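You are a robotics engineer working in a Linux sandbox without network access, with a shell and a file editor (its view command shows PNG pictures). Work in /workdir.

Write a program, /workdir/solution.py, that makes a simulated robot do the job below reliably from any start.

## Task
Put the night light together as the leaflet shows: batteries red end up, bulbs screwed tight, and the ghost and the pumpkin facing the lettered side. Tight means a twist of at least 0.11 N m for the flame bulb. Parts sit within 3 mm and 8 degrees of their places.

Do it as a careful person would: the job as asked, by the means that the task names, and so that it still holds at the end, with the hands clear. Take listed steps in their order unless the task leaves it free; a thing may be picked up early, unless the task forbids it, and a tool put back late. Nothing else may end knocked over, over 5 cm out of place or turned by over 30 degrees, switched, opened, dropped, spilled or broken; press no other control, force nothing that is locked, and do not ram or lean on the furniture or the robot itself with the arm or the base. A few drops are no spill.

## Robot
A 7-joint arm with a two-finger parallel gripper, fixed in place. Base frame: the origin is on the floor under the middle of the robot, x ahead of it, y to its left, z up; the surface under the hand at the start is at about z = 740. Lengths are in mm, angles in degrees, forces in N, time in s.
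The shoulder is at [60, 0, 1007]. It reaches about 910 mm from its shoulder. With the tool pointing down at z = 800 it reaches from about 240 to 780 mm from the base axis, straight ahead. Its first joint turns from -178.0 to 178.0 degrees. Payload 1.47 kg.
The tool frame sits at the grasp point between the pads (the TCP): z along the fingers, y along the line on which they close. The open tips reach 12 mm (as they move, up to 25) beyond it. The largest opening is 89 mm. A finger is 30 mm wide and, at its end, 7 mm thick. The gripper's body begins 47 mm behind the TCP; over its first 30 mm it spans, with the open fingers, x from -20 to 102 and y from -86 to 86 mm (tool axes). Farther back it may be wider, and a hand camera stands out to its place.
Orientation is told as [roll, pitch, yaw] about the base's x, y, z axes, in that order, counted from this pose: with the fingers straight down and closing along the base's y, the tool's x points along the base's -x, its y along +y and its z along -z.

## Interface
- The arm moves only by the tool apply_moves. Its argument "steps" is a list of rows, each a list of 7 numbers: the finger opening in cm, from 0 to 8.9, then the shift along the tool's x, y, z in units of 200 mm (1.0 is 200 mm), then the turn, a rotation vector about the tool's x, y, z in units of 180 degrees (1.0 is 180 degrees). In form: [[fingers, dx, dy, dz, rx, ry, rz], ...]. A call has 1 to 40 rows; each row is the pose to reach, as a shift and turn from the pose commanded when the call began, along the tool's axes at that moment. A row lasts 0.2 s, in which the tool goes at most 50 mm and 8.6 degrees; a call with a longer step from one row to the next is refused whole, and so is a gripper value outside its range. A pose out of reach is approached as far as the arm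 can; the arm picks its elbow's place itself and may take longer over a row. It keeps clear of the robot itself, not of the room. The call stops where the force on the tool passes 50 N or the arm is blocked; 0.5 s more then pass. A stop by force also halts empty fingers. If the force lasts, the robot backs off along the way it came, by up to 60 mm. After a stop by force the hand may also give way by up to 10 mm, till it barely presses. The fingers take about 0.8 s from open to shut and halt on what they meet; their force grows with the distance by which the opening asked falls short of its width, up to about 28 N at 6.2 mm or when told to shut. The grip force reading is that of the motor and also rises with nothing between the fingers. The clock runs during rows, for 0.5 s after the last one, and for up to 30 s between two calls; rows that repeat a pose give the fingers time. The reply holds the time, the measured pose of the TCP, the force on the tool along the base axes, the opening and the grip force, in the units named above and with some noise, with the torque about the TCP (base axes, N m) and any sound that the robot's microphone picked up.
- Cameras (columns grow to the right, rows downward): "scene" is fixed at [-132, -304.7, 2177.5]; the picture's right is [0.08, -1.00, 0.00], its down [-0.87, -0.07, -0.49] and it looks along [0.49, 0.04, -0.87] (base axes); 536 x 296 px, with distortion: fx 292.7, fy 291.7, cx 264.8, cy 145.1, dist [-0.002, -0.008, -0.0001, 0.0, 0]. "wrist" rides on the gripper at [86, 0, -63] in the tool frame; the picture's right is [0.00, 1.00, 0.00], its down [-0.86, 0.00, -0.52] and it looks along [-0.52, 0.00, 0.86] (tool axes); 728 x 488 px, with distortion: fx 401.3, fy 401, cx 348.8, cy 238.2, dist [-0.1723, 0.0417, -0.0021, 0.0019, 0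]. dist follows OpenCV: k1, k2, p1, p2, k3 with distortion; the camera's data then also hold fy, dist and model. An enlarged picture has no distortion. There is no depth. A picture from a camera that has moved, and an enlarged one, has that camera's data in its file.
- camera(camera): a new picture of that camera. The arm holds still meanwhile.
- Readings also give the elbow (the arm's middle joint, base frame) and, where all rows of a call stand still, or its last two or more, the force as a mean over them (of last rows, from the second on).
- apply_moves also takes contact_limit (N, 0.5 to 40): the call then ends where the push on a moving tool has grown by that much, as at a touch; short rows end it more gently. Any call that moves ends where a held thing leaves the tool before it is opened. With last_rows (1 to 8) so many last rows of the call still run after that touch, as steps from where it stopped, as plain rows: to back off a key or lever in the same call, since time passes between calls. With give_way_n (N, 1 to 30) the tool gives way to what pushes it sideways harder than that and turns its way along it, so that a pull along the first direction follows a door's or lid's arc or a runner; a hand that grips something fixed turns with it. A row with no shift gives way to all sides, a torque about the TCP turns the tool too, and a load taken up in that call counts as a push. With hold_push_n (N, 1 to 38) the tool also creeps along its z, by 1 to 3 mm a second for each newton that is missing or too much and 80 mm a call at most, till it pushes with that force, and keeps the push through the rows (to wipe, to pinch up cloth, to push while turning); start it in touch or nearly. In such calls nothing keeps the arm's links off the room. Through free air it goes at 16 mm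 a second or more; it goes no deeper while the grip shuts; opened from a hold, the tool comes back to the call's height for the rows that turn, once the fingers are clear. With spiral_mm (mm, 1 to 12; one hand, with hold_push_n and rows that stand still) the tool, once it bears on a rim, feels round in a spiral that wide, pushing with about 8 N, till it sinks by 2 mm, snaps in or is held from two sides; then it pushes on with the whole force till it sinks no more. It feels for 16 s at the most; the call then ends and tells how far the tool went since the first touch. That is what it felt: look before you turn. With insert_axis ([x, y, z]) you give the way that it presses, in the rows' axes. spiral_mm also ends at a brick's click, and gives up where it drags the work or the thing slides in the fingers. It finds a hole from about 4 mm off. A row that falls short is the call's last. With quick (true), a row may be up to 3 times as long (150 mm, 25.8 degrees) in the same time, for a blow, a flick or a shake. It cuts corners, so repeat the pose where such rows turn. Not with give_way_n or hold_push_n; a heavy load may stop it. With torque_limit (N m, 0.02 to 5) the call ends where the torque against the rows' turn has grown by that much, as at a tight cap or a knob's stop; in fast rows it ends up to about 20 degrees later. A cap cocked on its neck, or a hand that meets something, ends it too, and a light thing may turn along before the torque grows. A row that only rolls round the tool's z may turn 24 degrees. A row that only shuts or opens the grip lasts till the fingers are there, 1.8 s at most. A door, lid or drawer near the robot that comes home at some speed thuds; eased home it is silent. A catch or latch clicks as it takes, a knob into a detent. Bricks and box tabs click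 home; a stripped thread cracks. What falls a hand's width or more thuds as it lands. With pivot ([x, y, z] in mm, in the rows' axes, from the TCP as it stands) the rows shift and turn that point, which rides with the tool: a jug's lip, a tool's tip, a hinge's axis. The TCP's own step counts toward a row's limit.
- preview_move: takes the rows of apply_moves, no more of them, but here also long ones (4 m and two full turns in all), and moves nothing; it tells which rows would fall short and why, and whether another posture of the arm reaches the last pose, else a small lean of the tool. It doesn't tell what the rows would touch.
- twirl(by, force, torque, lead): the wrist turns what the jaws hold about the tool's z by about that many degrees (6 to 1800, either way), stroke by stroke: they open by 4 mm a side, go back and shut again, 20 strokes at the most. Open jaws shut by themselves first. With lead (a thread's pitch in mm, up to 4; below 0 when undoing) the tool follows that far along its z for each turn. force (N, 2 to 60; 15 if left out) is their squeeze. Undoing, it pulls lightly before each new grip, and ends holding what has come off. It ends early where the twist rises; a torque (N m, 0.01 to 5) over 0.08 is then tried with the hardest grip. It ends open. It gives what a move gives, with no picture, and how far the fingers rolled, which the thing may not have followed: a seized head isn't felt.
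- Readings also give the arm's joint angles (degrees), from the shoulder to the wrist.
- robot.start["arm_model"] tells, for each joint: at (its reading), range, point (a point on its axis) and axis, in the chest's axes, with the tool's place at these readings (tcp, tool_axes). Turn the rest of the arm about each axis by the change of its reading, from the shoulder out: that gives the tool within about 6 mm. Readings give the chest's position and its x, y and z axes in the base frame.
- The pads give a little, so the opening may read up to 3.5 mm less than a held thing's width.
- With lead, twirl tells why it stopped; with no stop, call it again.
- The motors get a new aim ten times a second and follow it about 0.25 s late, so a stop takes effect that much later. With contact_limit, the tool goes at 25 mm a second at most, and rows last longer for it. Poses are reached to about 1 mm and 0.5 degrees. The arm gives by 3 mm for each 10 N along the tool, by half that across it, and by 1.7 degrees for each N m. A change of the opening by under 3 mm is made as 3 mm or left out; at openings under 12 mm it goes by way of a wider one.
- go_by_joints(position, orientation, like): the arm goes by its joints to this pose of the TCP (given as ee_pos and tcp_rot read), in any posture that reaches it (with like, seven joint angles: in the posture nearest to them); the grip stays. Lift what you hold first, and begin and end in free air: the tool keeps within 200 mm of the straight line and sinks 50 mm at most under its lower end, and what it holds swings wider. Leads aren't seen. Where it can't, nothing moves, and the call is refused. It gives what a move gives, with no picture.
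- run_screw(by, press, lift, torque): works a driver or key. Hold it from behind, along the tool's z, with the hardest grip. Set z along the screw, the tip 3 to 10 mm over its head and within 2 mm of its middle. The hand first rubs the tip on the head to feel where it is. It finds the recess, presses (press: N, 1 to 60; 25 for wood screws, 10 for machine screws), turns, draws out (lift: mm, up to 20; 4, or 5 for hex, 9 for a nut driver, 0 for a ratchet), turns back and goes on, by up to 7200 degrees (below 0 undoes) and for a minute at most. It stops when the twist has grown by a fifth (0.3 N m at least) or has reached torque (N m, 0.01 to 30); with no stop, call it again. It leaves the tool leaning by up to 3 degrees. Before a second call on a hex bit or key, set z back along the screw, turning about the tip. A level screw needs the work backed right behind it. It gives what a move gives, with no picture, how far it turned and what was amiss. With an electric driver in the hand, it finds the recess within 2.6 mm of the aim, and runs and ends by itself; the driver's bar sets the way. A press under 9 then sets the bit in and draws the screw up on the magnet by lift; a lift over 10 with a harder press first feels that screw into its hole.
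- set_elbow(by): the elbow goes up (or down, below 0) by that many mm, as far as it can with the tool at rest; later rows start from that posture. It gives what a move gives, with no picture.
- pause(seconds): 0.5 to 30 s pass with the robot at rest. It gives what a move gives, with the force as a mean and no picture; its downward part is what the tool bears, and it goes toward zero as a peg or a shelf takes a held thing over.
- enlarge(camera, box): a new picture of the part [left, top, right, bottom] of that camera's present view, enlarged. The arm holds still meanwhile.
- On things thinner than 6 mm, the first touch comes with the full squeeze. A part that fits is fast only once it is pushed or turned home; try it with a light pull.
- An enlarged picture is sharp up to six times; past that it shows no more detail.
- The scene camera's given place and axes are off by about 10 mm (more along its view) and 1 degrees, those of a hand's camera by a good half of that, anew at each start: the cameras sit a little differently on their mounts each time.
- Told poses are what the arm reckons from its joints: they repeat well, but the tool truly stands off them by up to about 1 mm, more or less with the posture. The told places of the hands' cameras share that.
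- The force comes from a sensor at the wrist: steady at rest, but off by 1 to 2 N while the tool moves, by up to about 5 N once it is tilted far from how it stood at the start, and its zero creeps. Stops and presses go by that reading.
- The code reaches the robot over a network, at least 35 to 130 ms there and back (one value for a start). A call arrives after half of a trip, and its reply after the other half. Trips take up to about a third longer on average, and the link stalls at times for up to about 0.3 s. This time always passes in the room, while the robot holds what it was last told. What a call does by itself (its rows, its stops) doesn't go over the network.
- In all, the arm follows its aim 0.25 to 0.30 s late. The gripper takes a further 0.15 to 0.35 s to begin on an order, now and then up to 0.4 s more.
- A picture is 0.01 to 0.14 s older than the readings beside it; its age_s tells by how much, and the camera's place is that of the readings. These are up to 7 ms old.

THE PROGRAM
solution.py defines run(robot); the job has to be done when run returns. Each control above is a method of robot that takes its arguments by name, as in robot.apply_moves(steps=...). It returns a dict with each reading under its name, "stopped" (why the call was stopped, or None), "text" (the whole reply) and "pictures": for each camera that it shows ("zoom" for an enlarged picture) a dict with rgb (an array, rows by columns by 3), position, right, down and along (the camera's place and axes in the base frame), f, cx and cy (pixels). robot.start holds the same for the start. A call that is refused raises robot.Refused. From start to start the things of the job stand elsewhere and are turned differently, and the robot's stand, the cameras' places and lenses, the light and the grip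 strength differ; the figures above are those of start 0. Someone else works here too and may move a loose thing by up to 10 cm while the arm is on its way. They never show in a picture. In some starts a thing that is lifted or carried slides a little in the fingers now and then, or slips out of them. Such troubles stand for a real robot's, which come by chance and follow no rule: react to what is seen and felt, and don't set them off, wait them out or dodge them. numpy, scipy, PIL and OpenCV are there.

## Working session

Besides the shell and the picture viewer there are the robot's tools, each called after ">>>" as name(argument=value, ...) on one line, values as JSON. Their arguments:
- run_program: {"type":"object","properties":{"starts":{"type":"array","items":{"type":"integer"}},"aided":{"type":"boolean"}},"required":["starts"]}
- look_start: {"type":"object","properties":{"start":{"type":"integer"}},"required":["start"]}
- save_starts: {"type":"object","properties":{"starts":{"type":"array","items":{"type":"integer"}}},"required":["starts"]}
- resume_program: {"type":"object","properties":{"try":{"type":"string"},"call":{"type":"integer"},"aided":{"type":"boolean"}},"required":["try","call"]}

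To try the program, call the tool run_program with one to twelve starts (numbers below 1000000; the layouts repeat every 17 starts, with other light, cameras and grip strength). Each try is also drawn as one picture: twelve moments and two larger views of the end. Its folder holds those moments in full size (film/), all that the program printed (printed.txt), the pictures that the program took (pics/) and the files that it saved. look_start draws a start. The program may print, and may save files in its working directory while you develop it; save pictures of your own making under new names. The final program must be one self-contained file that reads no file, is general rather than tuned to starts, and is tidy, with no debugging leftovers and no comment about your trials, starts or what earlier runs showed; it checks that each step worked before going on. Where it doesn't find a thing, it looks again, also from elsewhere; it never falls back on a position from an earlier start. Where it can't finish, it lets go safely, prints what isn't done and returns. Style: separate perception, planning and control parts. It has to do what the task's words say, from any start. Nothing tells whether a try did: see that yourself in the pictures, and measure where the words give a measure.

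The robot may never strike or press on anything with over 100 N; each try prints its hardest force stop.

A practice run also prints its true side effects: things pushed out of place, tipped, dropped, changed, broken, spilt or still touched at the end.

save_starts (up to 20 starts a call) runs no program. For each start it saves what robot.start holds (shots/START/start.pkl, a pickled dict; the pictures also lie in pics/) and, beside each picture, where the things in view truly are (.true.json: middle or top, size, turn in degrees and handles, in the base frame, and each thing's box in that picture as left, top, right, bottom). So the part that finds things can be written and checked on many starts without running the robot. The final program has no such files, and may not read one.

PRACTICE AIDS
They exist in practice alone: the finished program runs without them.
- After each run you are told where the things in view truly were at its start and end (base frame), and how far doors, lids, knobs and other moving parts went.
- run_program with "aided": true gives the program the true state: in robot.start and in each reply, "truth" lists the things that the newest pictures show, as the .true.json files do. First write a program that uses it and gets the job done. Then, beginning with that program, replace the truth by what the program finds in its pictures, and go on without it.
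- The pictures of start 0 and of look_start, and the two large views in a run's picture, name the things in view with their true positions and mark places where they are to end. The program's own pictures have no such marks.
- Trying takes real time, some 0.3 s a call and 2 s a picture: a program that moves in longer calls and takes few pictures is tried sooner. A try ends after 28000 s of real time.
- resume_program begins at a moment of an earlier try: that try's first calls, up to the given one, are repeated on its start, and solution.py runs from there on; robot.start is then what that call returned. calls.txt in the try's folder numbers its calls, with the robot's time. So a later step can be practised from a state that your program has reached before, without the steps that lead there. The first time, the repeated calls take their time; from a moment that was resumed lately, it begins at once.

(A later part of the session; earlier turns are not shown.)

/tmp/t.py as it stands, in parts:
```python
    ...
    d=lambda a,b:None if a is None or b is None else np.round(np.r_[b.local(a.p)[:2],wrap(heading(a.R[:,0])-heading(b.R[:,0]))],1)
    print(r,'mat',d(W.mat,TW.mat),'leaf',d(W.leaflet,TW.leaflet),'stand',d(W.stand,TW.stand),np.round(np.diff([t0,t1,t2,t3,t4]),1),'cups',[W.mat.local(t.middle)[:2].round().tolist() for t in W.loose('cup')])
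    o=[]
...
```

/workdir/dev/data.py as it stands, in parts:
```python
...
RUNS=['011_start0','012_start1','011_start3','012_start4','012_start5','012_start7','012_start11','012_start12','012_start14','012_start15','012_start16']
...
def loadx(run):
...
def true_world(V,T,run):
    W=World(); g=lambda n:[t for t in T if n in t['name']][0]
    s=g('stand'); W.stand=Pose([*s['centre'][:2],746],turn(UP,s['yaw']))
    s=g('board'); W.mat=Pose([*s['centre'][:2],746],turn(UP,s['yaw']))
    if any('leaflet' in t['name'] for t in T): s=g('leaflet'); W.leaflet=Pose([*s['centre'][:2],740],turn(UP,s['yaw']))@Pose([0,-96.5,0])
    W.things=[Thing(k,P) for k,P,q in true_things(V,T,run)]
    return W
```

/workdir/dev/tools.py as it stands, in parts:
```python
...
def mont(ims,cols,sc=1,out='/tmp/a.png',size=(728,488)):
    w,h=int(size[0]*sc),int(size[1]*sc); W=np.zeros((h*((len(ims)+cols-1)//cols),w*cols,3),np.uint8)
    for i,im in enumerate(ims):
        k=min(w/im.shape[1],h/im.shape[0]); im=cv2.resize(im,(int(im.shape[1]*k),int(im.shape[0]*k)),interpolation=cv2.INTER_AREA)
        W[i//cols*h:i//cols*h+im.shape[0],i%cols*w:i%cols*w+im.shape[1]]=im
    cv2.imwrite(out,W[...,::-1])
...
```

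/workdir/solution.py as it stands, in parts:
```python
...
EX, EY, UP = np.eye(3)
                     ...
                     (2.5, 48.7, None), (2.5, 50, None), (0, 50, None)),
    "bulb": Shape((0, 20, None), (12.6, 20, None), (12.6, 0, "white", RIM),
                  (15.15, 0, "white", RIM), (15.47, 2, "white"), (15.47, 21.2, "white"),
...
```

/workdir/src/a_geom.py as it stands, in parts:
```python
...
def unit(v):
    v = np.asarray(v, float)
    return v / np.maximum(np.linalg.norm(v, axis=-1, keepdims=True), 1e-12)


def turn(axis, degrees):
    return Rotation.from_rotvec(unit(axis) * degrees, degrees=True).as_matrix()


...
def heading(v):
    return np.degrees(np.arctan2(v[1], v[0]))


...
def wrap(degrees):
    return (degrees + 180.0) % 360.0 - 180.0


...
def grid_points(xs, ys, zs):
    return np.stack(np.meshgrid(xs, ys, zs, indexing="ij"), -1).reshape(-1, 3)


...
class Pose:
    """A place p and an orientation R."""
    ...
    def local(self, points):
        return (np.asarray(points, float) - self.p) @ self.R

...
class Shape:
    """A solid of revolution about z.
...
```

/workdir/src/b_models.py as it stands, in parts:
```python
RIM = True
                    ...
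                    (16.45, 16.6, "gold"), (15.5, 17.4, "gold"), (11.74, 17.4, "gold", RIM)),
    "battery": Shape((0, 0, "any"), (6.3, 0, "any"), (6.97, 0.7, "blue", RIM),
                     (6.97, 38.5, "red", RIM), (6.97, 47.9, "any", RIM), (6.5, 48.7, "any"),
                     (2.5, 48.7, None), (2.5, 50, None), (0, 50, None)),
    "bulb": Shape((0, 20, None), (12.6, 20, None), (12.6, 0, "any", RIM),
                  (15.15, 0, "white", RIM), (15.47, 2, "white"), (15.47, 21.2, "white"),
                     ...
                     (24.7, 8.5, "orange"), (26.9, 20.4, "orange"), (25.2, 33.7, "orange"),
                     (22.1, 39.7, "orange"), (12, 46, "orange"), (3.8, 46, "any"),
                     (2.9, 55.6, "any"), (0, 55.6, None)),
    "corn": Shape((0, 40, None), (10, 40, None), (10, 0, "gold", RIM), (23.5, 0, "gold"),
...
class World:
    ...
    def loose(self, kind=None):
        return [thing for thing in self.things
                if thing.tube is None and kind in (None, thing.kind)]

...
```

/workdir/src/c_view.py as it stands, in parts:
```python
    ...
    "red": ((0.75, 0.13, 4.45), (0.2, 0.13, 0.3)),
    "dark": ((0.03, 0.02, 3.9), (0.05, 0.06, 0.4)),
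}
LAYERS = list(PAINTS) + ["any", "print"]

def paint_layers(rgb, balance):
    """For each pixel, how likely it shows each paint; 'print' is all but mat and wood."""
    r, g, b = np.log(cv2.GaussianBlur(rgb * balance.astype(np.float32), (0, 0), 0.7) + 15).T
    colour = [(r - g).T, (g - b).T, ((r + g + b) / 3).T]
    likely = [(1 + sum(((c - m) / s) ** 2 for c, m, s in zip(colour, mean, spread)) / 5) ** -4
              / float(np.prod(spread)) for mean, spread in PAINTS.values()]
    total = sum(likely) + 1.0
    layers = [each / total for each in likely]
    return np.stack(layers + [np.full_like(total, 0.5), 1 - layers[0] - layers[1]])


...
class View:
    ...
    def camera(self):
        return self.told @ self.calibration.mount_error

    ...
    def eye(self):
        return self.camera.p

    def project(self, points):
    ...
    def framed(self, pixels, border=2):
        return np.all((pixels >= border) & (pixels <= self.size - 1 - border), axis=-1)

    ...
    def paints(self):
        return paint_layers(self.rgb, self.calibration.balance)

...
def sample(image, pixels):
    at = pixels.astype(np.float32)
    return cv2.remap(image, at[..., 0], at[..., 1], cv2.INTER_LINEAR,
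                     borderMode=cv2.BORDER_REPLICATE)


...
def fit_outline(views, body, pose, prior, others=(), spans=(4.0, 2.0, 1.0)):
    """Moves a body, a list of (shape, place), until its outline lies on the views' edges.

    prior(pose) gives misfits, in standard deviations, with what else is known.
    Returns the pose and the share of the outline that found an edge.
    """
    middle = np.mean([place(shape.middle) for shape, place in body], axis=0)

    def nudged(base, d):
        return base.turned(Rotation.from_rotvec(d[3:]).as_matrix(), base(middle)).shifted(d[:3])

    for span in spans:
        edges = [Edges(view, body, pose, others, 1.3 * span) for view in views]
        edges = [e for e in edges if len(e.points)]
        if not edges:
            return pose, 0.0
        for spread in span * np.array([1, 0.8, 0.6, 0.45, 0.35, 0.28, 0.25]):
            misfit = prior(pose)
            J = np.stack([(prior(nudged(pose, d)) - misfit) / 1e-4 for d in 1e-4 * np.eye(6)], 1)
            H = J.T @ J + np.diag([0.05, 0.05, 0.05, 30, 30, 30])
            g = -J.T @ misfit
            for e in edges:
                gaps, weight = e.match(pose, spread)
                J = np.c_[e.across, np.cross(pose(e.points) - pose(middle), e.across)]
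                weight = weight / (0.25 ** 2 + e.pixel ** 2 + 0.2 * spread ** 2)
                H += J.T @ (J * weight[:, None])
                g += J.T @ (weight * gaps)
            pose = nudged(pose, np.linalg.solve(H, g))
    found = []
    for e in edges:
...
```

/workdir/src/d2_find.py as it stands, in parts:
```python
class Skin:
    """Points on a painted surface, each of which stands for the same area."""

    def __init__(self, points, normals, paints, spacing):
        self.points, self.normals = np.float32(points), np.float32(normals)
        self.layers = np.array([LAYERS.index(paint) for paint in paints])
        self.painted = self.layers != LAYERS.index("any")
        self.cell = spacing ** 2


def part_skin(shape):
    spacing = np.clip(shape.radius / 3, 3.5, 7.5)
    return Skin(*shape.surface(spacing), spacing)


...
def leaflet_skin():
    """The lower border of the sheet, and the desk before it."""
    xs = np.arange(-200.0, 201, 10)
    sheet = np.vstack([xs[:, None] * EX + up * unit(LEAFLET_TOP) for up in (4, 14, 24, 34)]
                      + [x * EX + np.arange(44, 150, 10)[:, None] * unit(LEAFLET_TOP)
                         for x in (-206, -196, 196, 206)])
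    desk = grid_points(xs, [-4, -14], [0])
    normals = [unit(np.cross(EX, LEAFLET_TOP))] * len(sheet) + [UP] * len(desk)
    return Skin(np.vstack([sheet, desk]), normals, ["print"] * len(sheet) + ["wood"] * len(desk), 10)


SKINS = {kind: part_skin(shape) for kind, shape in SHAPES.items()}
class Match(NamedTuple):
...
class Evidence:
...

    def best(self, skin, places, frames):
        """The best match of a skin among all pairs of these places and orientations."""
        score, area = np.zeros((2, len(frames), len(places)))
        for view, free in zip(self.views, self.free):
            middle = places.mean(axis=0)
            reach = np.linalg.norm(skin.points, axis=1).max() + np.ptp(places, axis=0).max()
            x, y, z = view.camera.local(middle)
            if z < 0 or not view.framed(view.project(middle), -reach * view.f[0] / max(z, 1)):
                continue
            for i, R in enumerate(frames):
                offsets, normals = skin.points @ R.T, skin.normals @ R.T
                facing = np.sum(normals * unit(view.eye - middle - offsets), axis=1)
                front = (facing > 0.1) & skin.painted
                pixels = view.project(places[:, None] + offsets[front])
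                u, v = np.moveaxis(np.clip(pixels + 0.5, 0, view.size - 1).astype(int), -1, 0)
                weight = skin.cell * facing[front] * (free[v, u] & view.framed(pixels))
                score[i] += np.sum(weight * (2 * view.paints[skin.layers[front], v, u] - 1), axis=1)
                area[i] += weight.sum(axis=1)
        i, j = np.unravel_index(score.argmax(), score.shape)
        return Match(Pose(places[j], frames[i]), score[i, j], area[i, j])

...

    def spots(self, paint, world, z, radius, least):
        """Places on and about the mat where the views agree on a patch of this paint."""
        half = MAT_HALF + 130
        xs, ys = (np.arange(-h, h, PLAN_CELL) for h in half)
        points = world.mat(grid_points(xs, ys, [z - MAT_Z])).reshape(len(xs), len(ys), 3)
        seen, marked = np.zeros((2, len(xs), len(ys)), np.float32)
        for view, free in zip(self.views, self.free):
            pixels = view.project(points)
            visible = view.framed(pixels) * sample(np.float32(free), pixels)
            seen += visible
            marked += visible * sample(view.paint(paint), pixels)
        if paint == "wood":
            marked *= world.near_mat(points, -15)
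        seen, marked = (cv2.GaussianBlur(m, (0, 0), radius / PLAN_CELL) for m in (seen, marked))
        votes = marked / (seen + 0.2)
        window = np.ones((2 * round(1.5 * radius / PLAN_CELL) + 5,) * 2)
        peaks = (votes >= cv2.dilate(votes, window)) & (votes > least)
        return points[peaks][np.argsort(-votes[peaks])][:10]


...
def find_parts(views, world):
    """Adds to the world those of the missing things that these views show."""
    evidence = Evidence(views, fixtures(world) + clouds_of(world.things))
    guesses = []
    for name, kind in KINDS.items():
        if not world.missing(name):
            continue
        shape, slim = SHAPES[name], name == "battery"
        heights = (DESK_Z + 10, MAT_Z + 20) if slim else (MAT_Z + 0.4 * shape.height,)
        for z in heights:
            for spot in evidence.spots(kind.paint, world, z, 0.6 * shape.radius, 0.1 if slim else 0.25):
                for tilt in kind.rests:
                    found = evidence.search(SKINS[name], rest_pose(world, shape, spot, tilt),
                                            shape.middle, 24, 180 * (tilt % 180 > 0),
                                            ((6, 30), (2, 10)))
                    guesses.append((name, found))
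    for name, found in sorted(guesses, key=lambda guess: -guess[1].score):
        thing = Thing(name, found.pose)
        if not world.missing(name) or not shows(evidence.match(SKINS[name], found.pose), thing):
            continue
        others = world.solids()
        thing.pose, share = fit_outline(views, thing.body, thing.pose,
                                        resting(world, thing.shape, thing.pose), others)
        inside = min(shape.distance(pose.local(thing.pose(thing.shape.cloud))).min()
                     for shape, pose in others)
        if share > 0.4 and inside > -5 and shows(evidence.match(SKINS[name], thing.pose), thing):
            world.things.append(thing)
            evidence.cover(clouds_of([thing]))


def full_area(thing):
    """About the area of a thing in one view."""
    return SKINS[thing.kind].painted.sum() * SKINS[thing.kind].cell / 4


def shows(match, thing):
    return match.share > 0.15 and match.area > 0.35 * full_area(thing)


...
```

View /tmp/a.png

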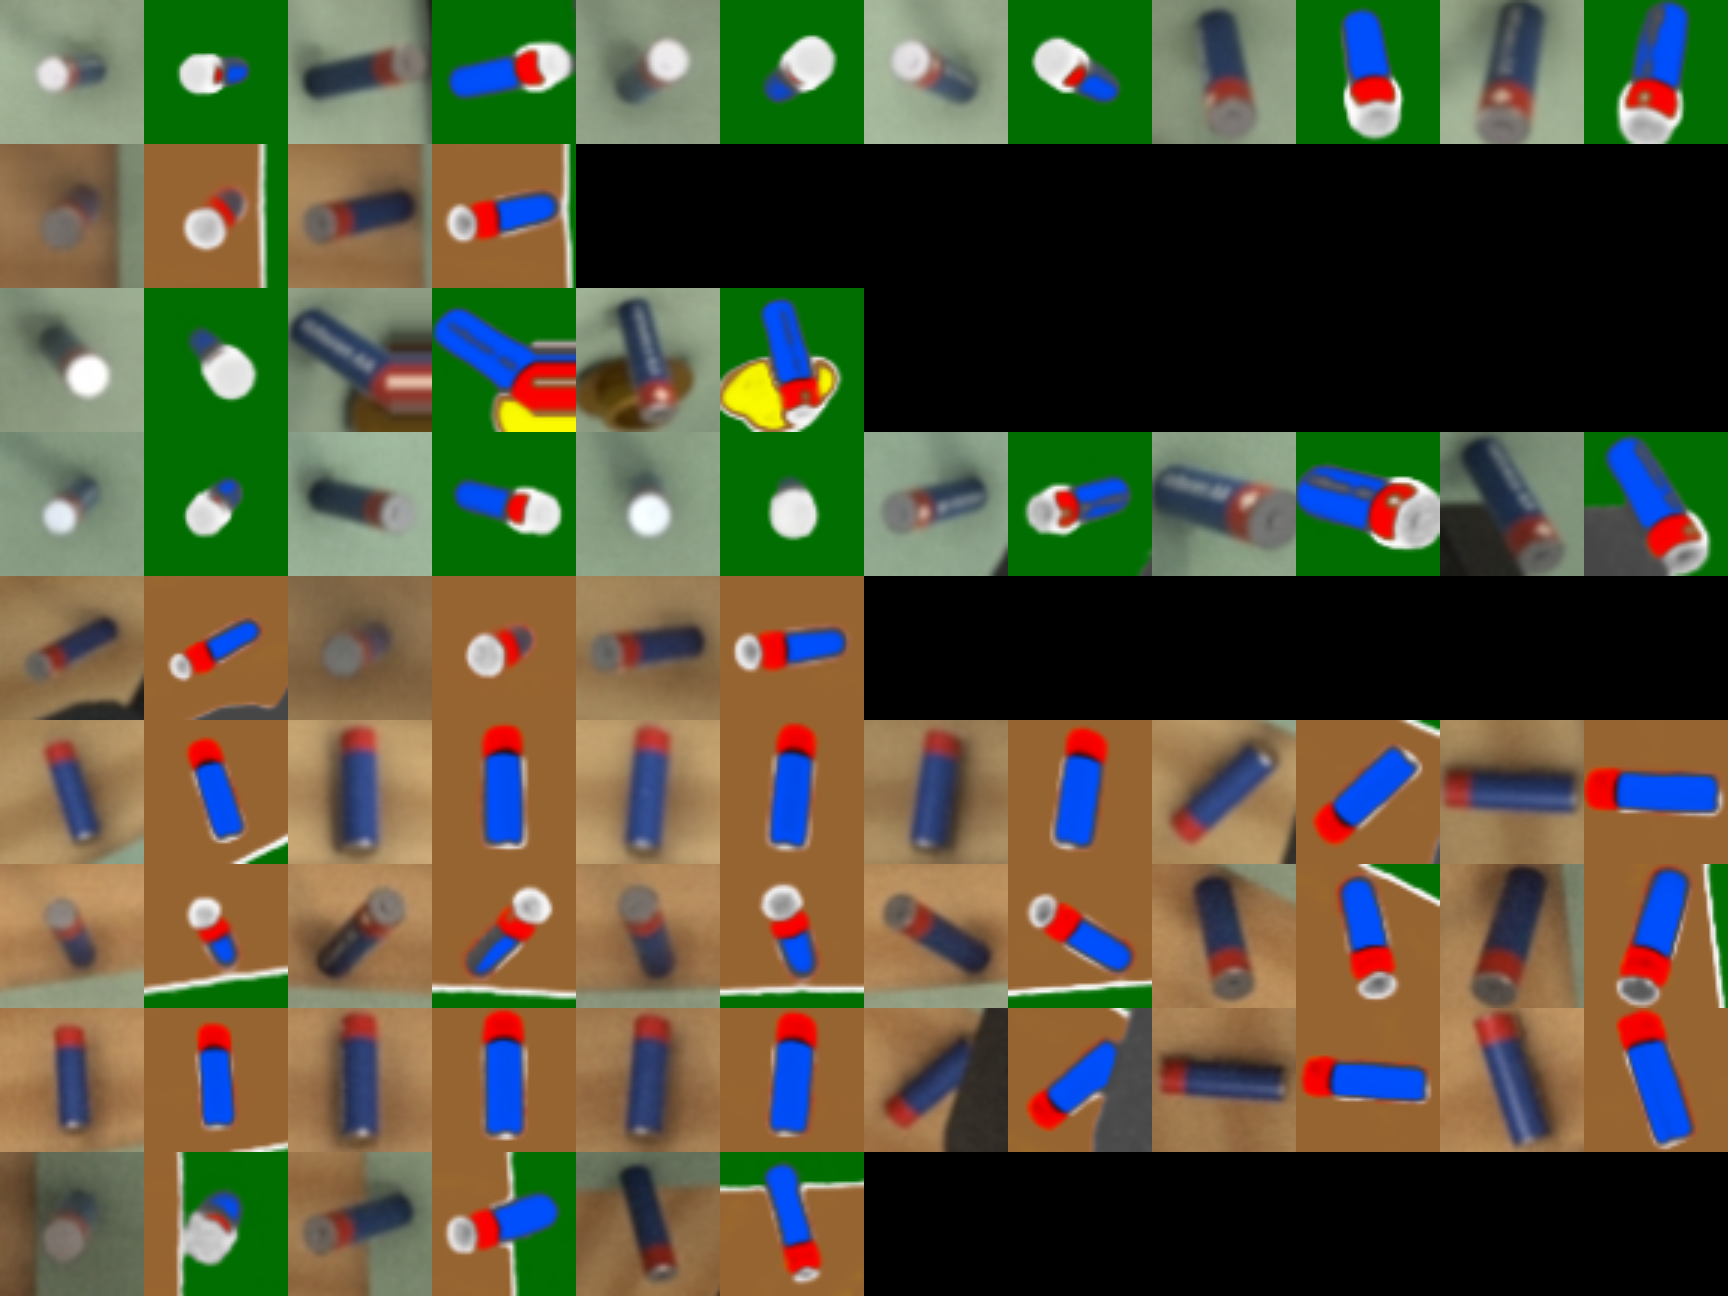

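```bash
cd /workdir; python3 - <<'EOF'
s=open('src/b_models.py').read()
s=s.replace('''Shape((0, 0, "any"), (6.3, 0, "any"), (6.97, 0.7, "blue", RIM),
                     (6.97, 38.5, "red", RIM), (6.97, 47.9, "any", RIM), (6.5, 48.7, "any"),''','''Shape((0, 0, "white"), (6.3, 0, "white"), (6.97, 0.7, "blue", RIM),
                     (6.97, 38.5, "red", RIM), (6.97, 47.9, "white", RIM), (6.5, 48.7, "white"),''')
s=s.replace('(12.6, 0, "any", RIM)','(12.6, 0, "white", RIM)').replace('(3.8, 46, "any")','(3.8, 46, "green")').replace('(2.9, 55.6, "any")','(2.9, 55.6, "green")')
open('src/b_models.py','w').write(s)
s=open('src/c_view.py').read()
s=s.replace('''    "dark": (''','''    "green": ((-0.05, 0.62, 4.15), (0.1, 0.13, 0.3)),
    "dark": (''').replace('["any", "print"]','["print"]').replace('[np.full_like(total, 0.5), 1 - layers[0] - layers[1]]','[1 - layers[0] - layers[1]]')
open('src/c_view.py','w').write(s)
s=open('src/d2_find.py').read()
a=s.index('class Skin'); b=s.index('def part_skin')
s=s[:a]+'''class Skin:
    """Points on a painted surface, each of which stands for the same area."""

    def __init__(self, points, normals, paints, spacing):
        self.points, self.normals = np.array(points), np.array(normals)
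        self.layers = np.array([LAYERS.index(paint) for paint in paints])
        self.cell = spacing ** 2


'''+s[b:]
a=s.index('    def best(self'); b=s.index('    def spots(')
s=s[:a]+'''    def best(self, skin, about, places, frames):
        """The best match of a skin, with its point 'about' at any place in any orientation."""
        score, area = np.zeros((2, len(frames), len(places)))
        points, middle = skin.points - about, places.mean(axis=0)
        reach = np.linalg.norm(points, axis=1).max() + np.ptp(places, axis=0).max()
        for view, free in zip(self.views, self.free):
            depth = view.camera.local(middle)[2]
            if depth < 1 or not view.framed(view.project(middle), -reach * view.f[0] / depth):
                continue
            for i, R in enumerate(frames):
                offsets = points @ R.T
                facing = np.sum(skin.normals @ R.T * unit(view.eye - middle - offsets), axis=1)
                front = facing > 0.1
                pixels = view.project(places[:, None] + offsets[front])
                u, v = np.moveaxis(np.clip(pixels + 0.5, 0, view.size - 1).astype(int), -1, 0)
                weight = skin.cell * facing[front] * (free[v, u] & view.framed(pixels))
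                right = view.paints[skin.layers[front], v, u]
                wrong = (1 - right) * (1 - 0.7 * view.paints[-1, v, u])
                score[i] += np.sum(weight * (right - wrong), axis=1)
                area[i] += weight.sum(axis=1)
        i, j = np.unravel_index(score.argmax(), score.shape)
        return Match(Pose(places[j] - frames[i] @ about, frames[i]), score[i, j], area[i, j])

    def match(self, skin, pose):
        return self.best(skin, np.zeros(3), pose.p[None], pose.R[None])

    def search(self, skin, pose, about, reach, swivel, steps, plane=np.eye(3)):
        """The best match, shifted along the plane's x and y and turned about its z."""
        for step, angle in steps:
            span = np.arange(-round(reach / step), round(reach / step) + 1) * step
            count = round(swivel / angle)
            turns = [turn(plane[:, 2], k * angle) for k in range(-count, count + (swivel < 180))]
            found = self.best(skin, about, pose(about) + grid_points(span, span, [0]) @ plane.T,
                              np.array(turns) @ pose.R)
            pose, reach, swivel = found.pose, step, min(swivel, angle)
        return found

'''+s[b:]
s=s.replace('SKINS[thing.kind].painted.sum() * SKINS','len(SKINS[thing.kind].points) * SKINS')
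s=s.replace('''                    guesses.append((name, found))
    for name, found in sorted(guesses, key=lambda guess: -guess[1].score):''','''                    usual = tilt == 0 or name in ("bulb", "battery")
                    guesses.append((found.score * (1.0 if usual else 0.9), name, found))
    for _, name, found in sorted(guesses, key=lambda guess: -guess[0]):''')
s=s.replace('0.1 if slim else 0.25','0.06 if slim else 0.25').replace('match.share > 0.15','match.share > 0.25')
open('src/d2_find.py','w').write(s)
s=open('/tmp/t.py').read()
s=s.replace(",'cups',[W.mat.local(t.middle)[:2].round().tolist() for t in W.loose('cup')]",",len(W.things),W.leaflet is None").replace('sh<.5','sh<.45')
open('dev/t_find.py','w').write(s)
EOF
python3 dev/t_find.py find,survey,cal; python3 dev/t_find.py survey | grep -v leaf
```

```text
011_start0 mat [-0.4  1.8  0. ] leaf None stand [-1.3  0.2 -0.3] [0.7 3.4 1.7 9.9] 15 False
     ['battery 0.8 1(0/1) sh0.44', 'battery 0.6 1(0/1) sh0.32']
012_start1 mat [-0.2  0.7  0.1] leaf [3.5 0.7 0.6] stand [ 0.2 -0.1 -0.1] [0.6 3.3 2.  8.9] 15 False
     []
011_start3 mat [-0.4  0.2 -0.3] leaf [5.4 1.  0.7] stand [0.8 0.7 0.2] [0.6 3.2 2.  9.8] 15 False
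     ['battery 0.2 0(0/0) sh0.44']
012_start4 mat [-1.   0.5 -0. ] leaf [-0.6  3.   0.5] stand [-0.7 -1.7 -0.3] [0.6 2.8 1.8 9.8] 15 False
     ['battery 0.8 0(0/0) sh0.37', 'bulb 2.7 1(89/91) sh0.70', 'bulb 3.8 1(89/89) sh0.86']
012_start5 mat [-2.   0.5 -0. ] leaf None stand [-1.2  0.1  0. ] [0.6 3.1 2.1 8.9] 15 False
     ['battery 0.2 0(0/0) sh0.45']
012_start7 mat [-3.   0.5 -0. ] leaf [ 1.3 -0.6  0.5] stand [-1.5 -0.1  0. ] [0.6 3.1 1.9 9.5] 15 False
     []
012_start11 mat [-2.5 -0.   0. ] leaf [-3.8 -0.3  0. ] stand [-0.7 -0.6 -0.1] [0.6 3.2 2.  9.6] 15 False
     []
012_start12 mat [-0.3 -0.8 -0.4] leaf [-0.2 -1.2 -0.4] stand [-0.   1.4 -0.1] [0.6 3.1 1.9 9.9] 15 False
     ['battery 0.3 0(0/1) sh0.44']
012_start14 mat [-2.7 -0.2  0.4] leaf None stand [ 2.2  0.5 -0.3] [0.6 3.2 2.  9.7] 15 False
     ['battery 0.2 1(0/1) sh0.34']
012_start15 mat [-1.5 -0.5 -0. ] leaf None stand [-0.9  0.1 -0.1] [0.6 3.1 1.9 9.3] 15 False
     ['bulb 1.1 41(110/110) sh0.86', 'bulb 0.3 4(89/89) sh0.70']
012_start16 mat [-2.1  0.   0. ] leaf [-1.3 -0.3  0.5] stand [-1.2 -0.5  0.1] [0.6 3.1 2.  9.4] 15 False
     ['bulb 1.1 7(110/112) sh0.87']
     ['battery 0.9 1(0/1) sh0.44', 'battery 0.3 1(0/1) sh0.33', 'battery 0.9 0(0/0) sh0.25']
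     ['battery 0.6 0(0/0) sh0.35']
     ['battery 0.9 0(0/0) sh0.44']
     ['battery 1.3 0(0/0) sh0.33', 'bulb 2.9 0(90/91) sh0.71', 'bulb 4.5 1(90/89) sh0.92']
     ['battery 1.3 0(0/0) sh0.40']
     ['battery 1.4 1(0/1) sh0.44', 'battery 1.0 1(1/0) sh0.45']
     ['battery 0.6 0(0/0) sh0.31', 'corn MISSING']
     ['battery 0.1 0(0/0) sh0.38', 'battery 0.2 0(0/1) sh0.34']
     ['battery 0.2 0(0/0) sh0.43', 'battery 0.7 1(0/1) sh0.32']
     ['bulb 0.9 41(110/110) sh0.92', 'bulb 0.4 4(89/89) sh0.83', 'corn MISSING']
     ['battery 0.5 0(0/0) sh0.40', 'corn MISSING', 'bulb 1.5 7(109/112) sh0.93']
```

```bash
cd /workdir; sed -i 's/0.06 if slim else 0.25/0.06 if slim else 0.12/' src/d2_find.py; cat > /tmp/u.py <<'EOF'
exec(open('/workdir/dev/data.py').read())
ims=[]; AV={}
def side(shape,H):
    c=shape.corners; i0=3; i1=np.argmax(c[:,1]); c=c[i0:i1+1]; return np.interp(H,c[:,1],c[:,0])
for kind in('ghost','pumpkin'):
  acc=[]
  for r in RUNS:
    V,T,E=loadx(r); W=true_world(V,T,r)
    for tag,v,k in V:
        if tag=='close' and kind in k['t']['name']:
            t=W.loose(kind)[0]; sh=t.shape
            P,q=fit_outline([v],t.body,t.pose,lambda p:np.r_[(p.p-t.pose.p)/2,(p.axis-t.pose.axis)/.01],spans=(3,1.5,.8))
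            th,H=np.meshgrid(np.arange(-70,70,.4),np.arange(44,0,-.16)); R=side(sh,H); a=np.radians(th-90)
            n=np.stack([np.cos(a),np.sin(a),0*a],-1); X=P(R[...,None]*n+H[...,None]*UP)
            im=sample(v.rgb,v.project(X)); f=np.sum(n@P.R.T*unit(v.eye-X),-1); im[f<.15]=(0,0,120)
            rel=wrap(heading(v.eye-P.p)-heading(-P.R[:,1]))
            if abs(rel)<60:
                cv2.putText(im,'%s %.0f q%.2f'%(r[4:],rel,q),(3,15),0,.5,(0,255,0)); im[:,175]=(0,255,0); acc.append(im)
  ims+=(acc+[acc[0]*0]*10)[:10]
mont(ims,5,1,size=(350,275))
EOF
python3 /tmp/u.py
```

```text
(no output)
```

View /tmp/a.png

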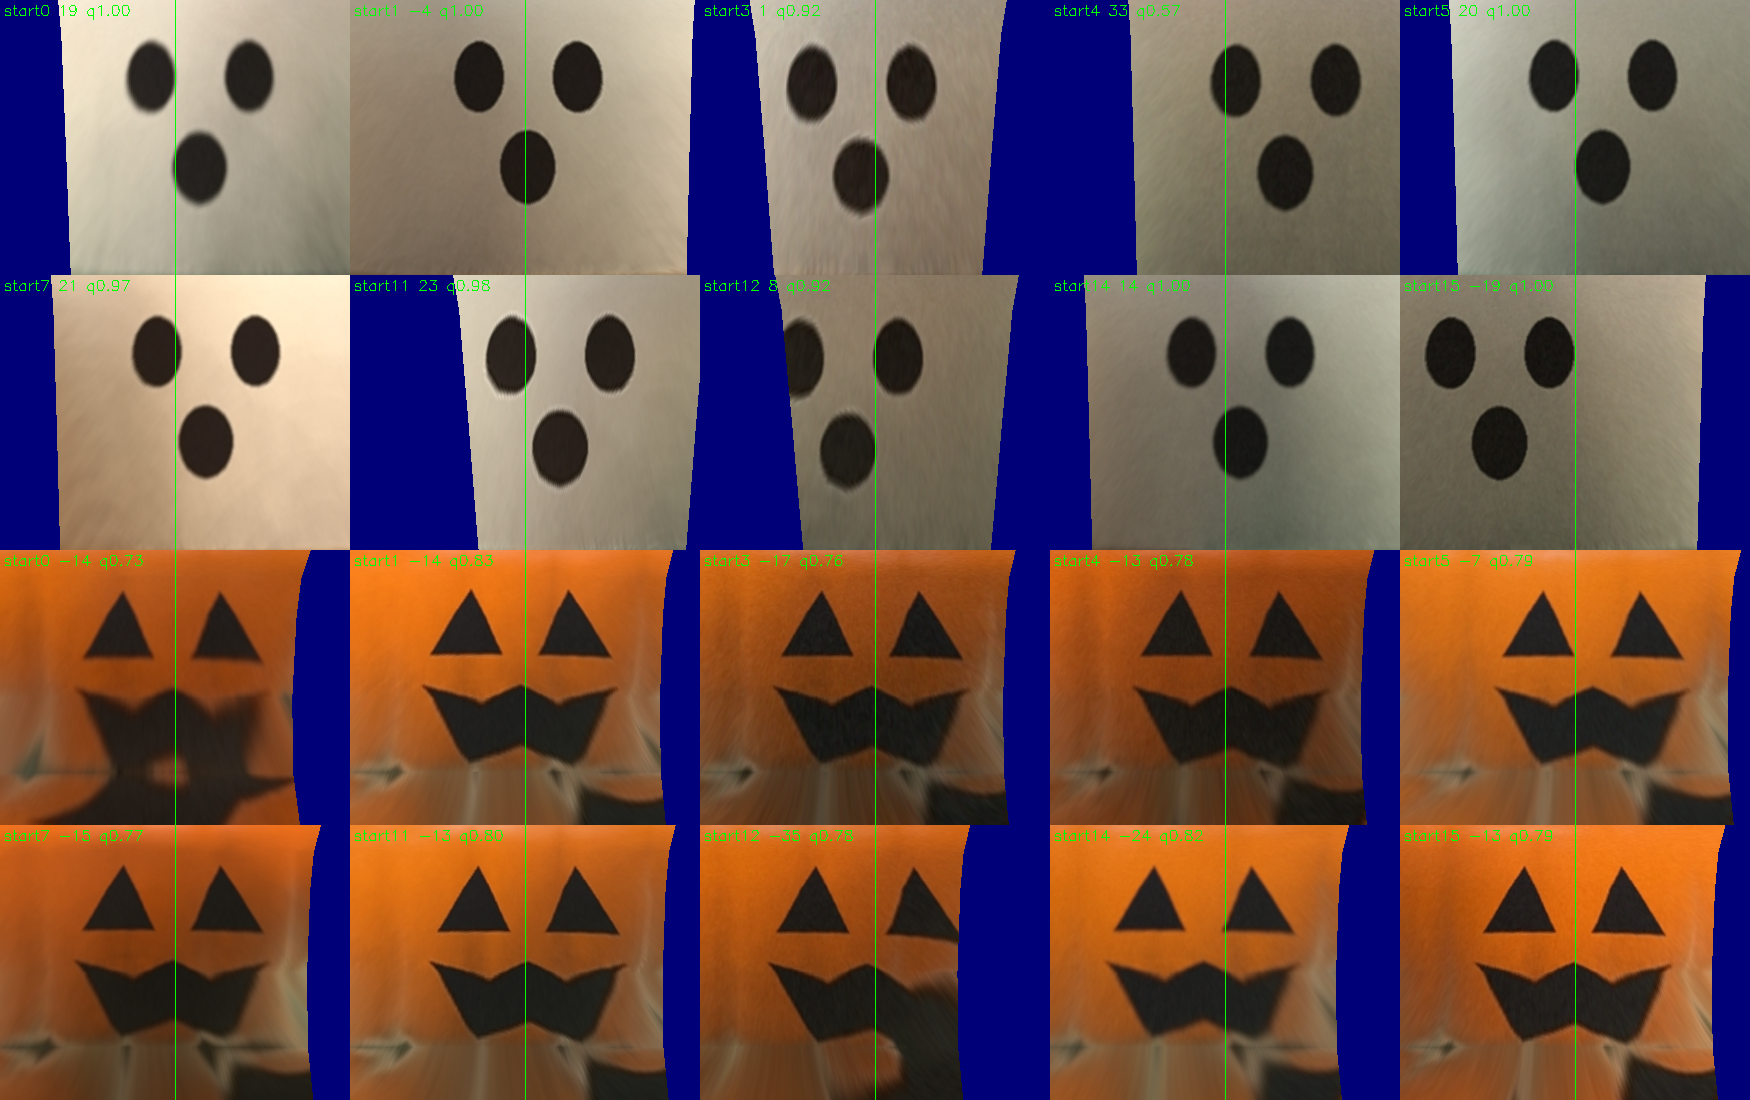

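```bash
cd /workdir; python3 - <<'EOF'
s=open('src/c_view.py').read()
s=s.replace('''for shape, place in body], axis=0)

''','''for shape, place in body], axis=0)
    round_body = all(np.hypot(*place.p[:2]) < 5 for _, place in body)

''')
s=s.replace('''            g = -J.T @ misfit
''','''            H[3:, 3:] += 1e9 * round_body * np.outer(pose.axis, pose.axis)
            g = -J.T @ misfit
''')
open('src/c_view.py','w').write(s)
EOF
rm runs/*/things.pkl; python3 /tmp/u.py
```

```text
(no output)
```

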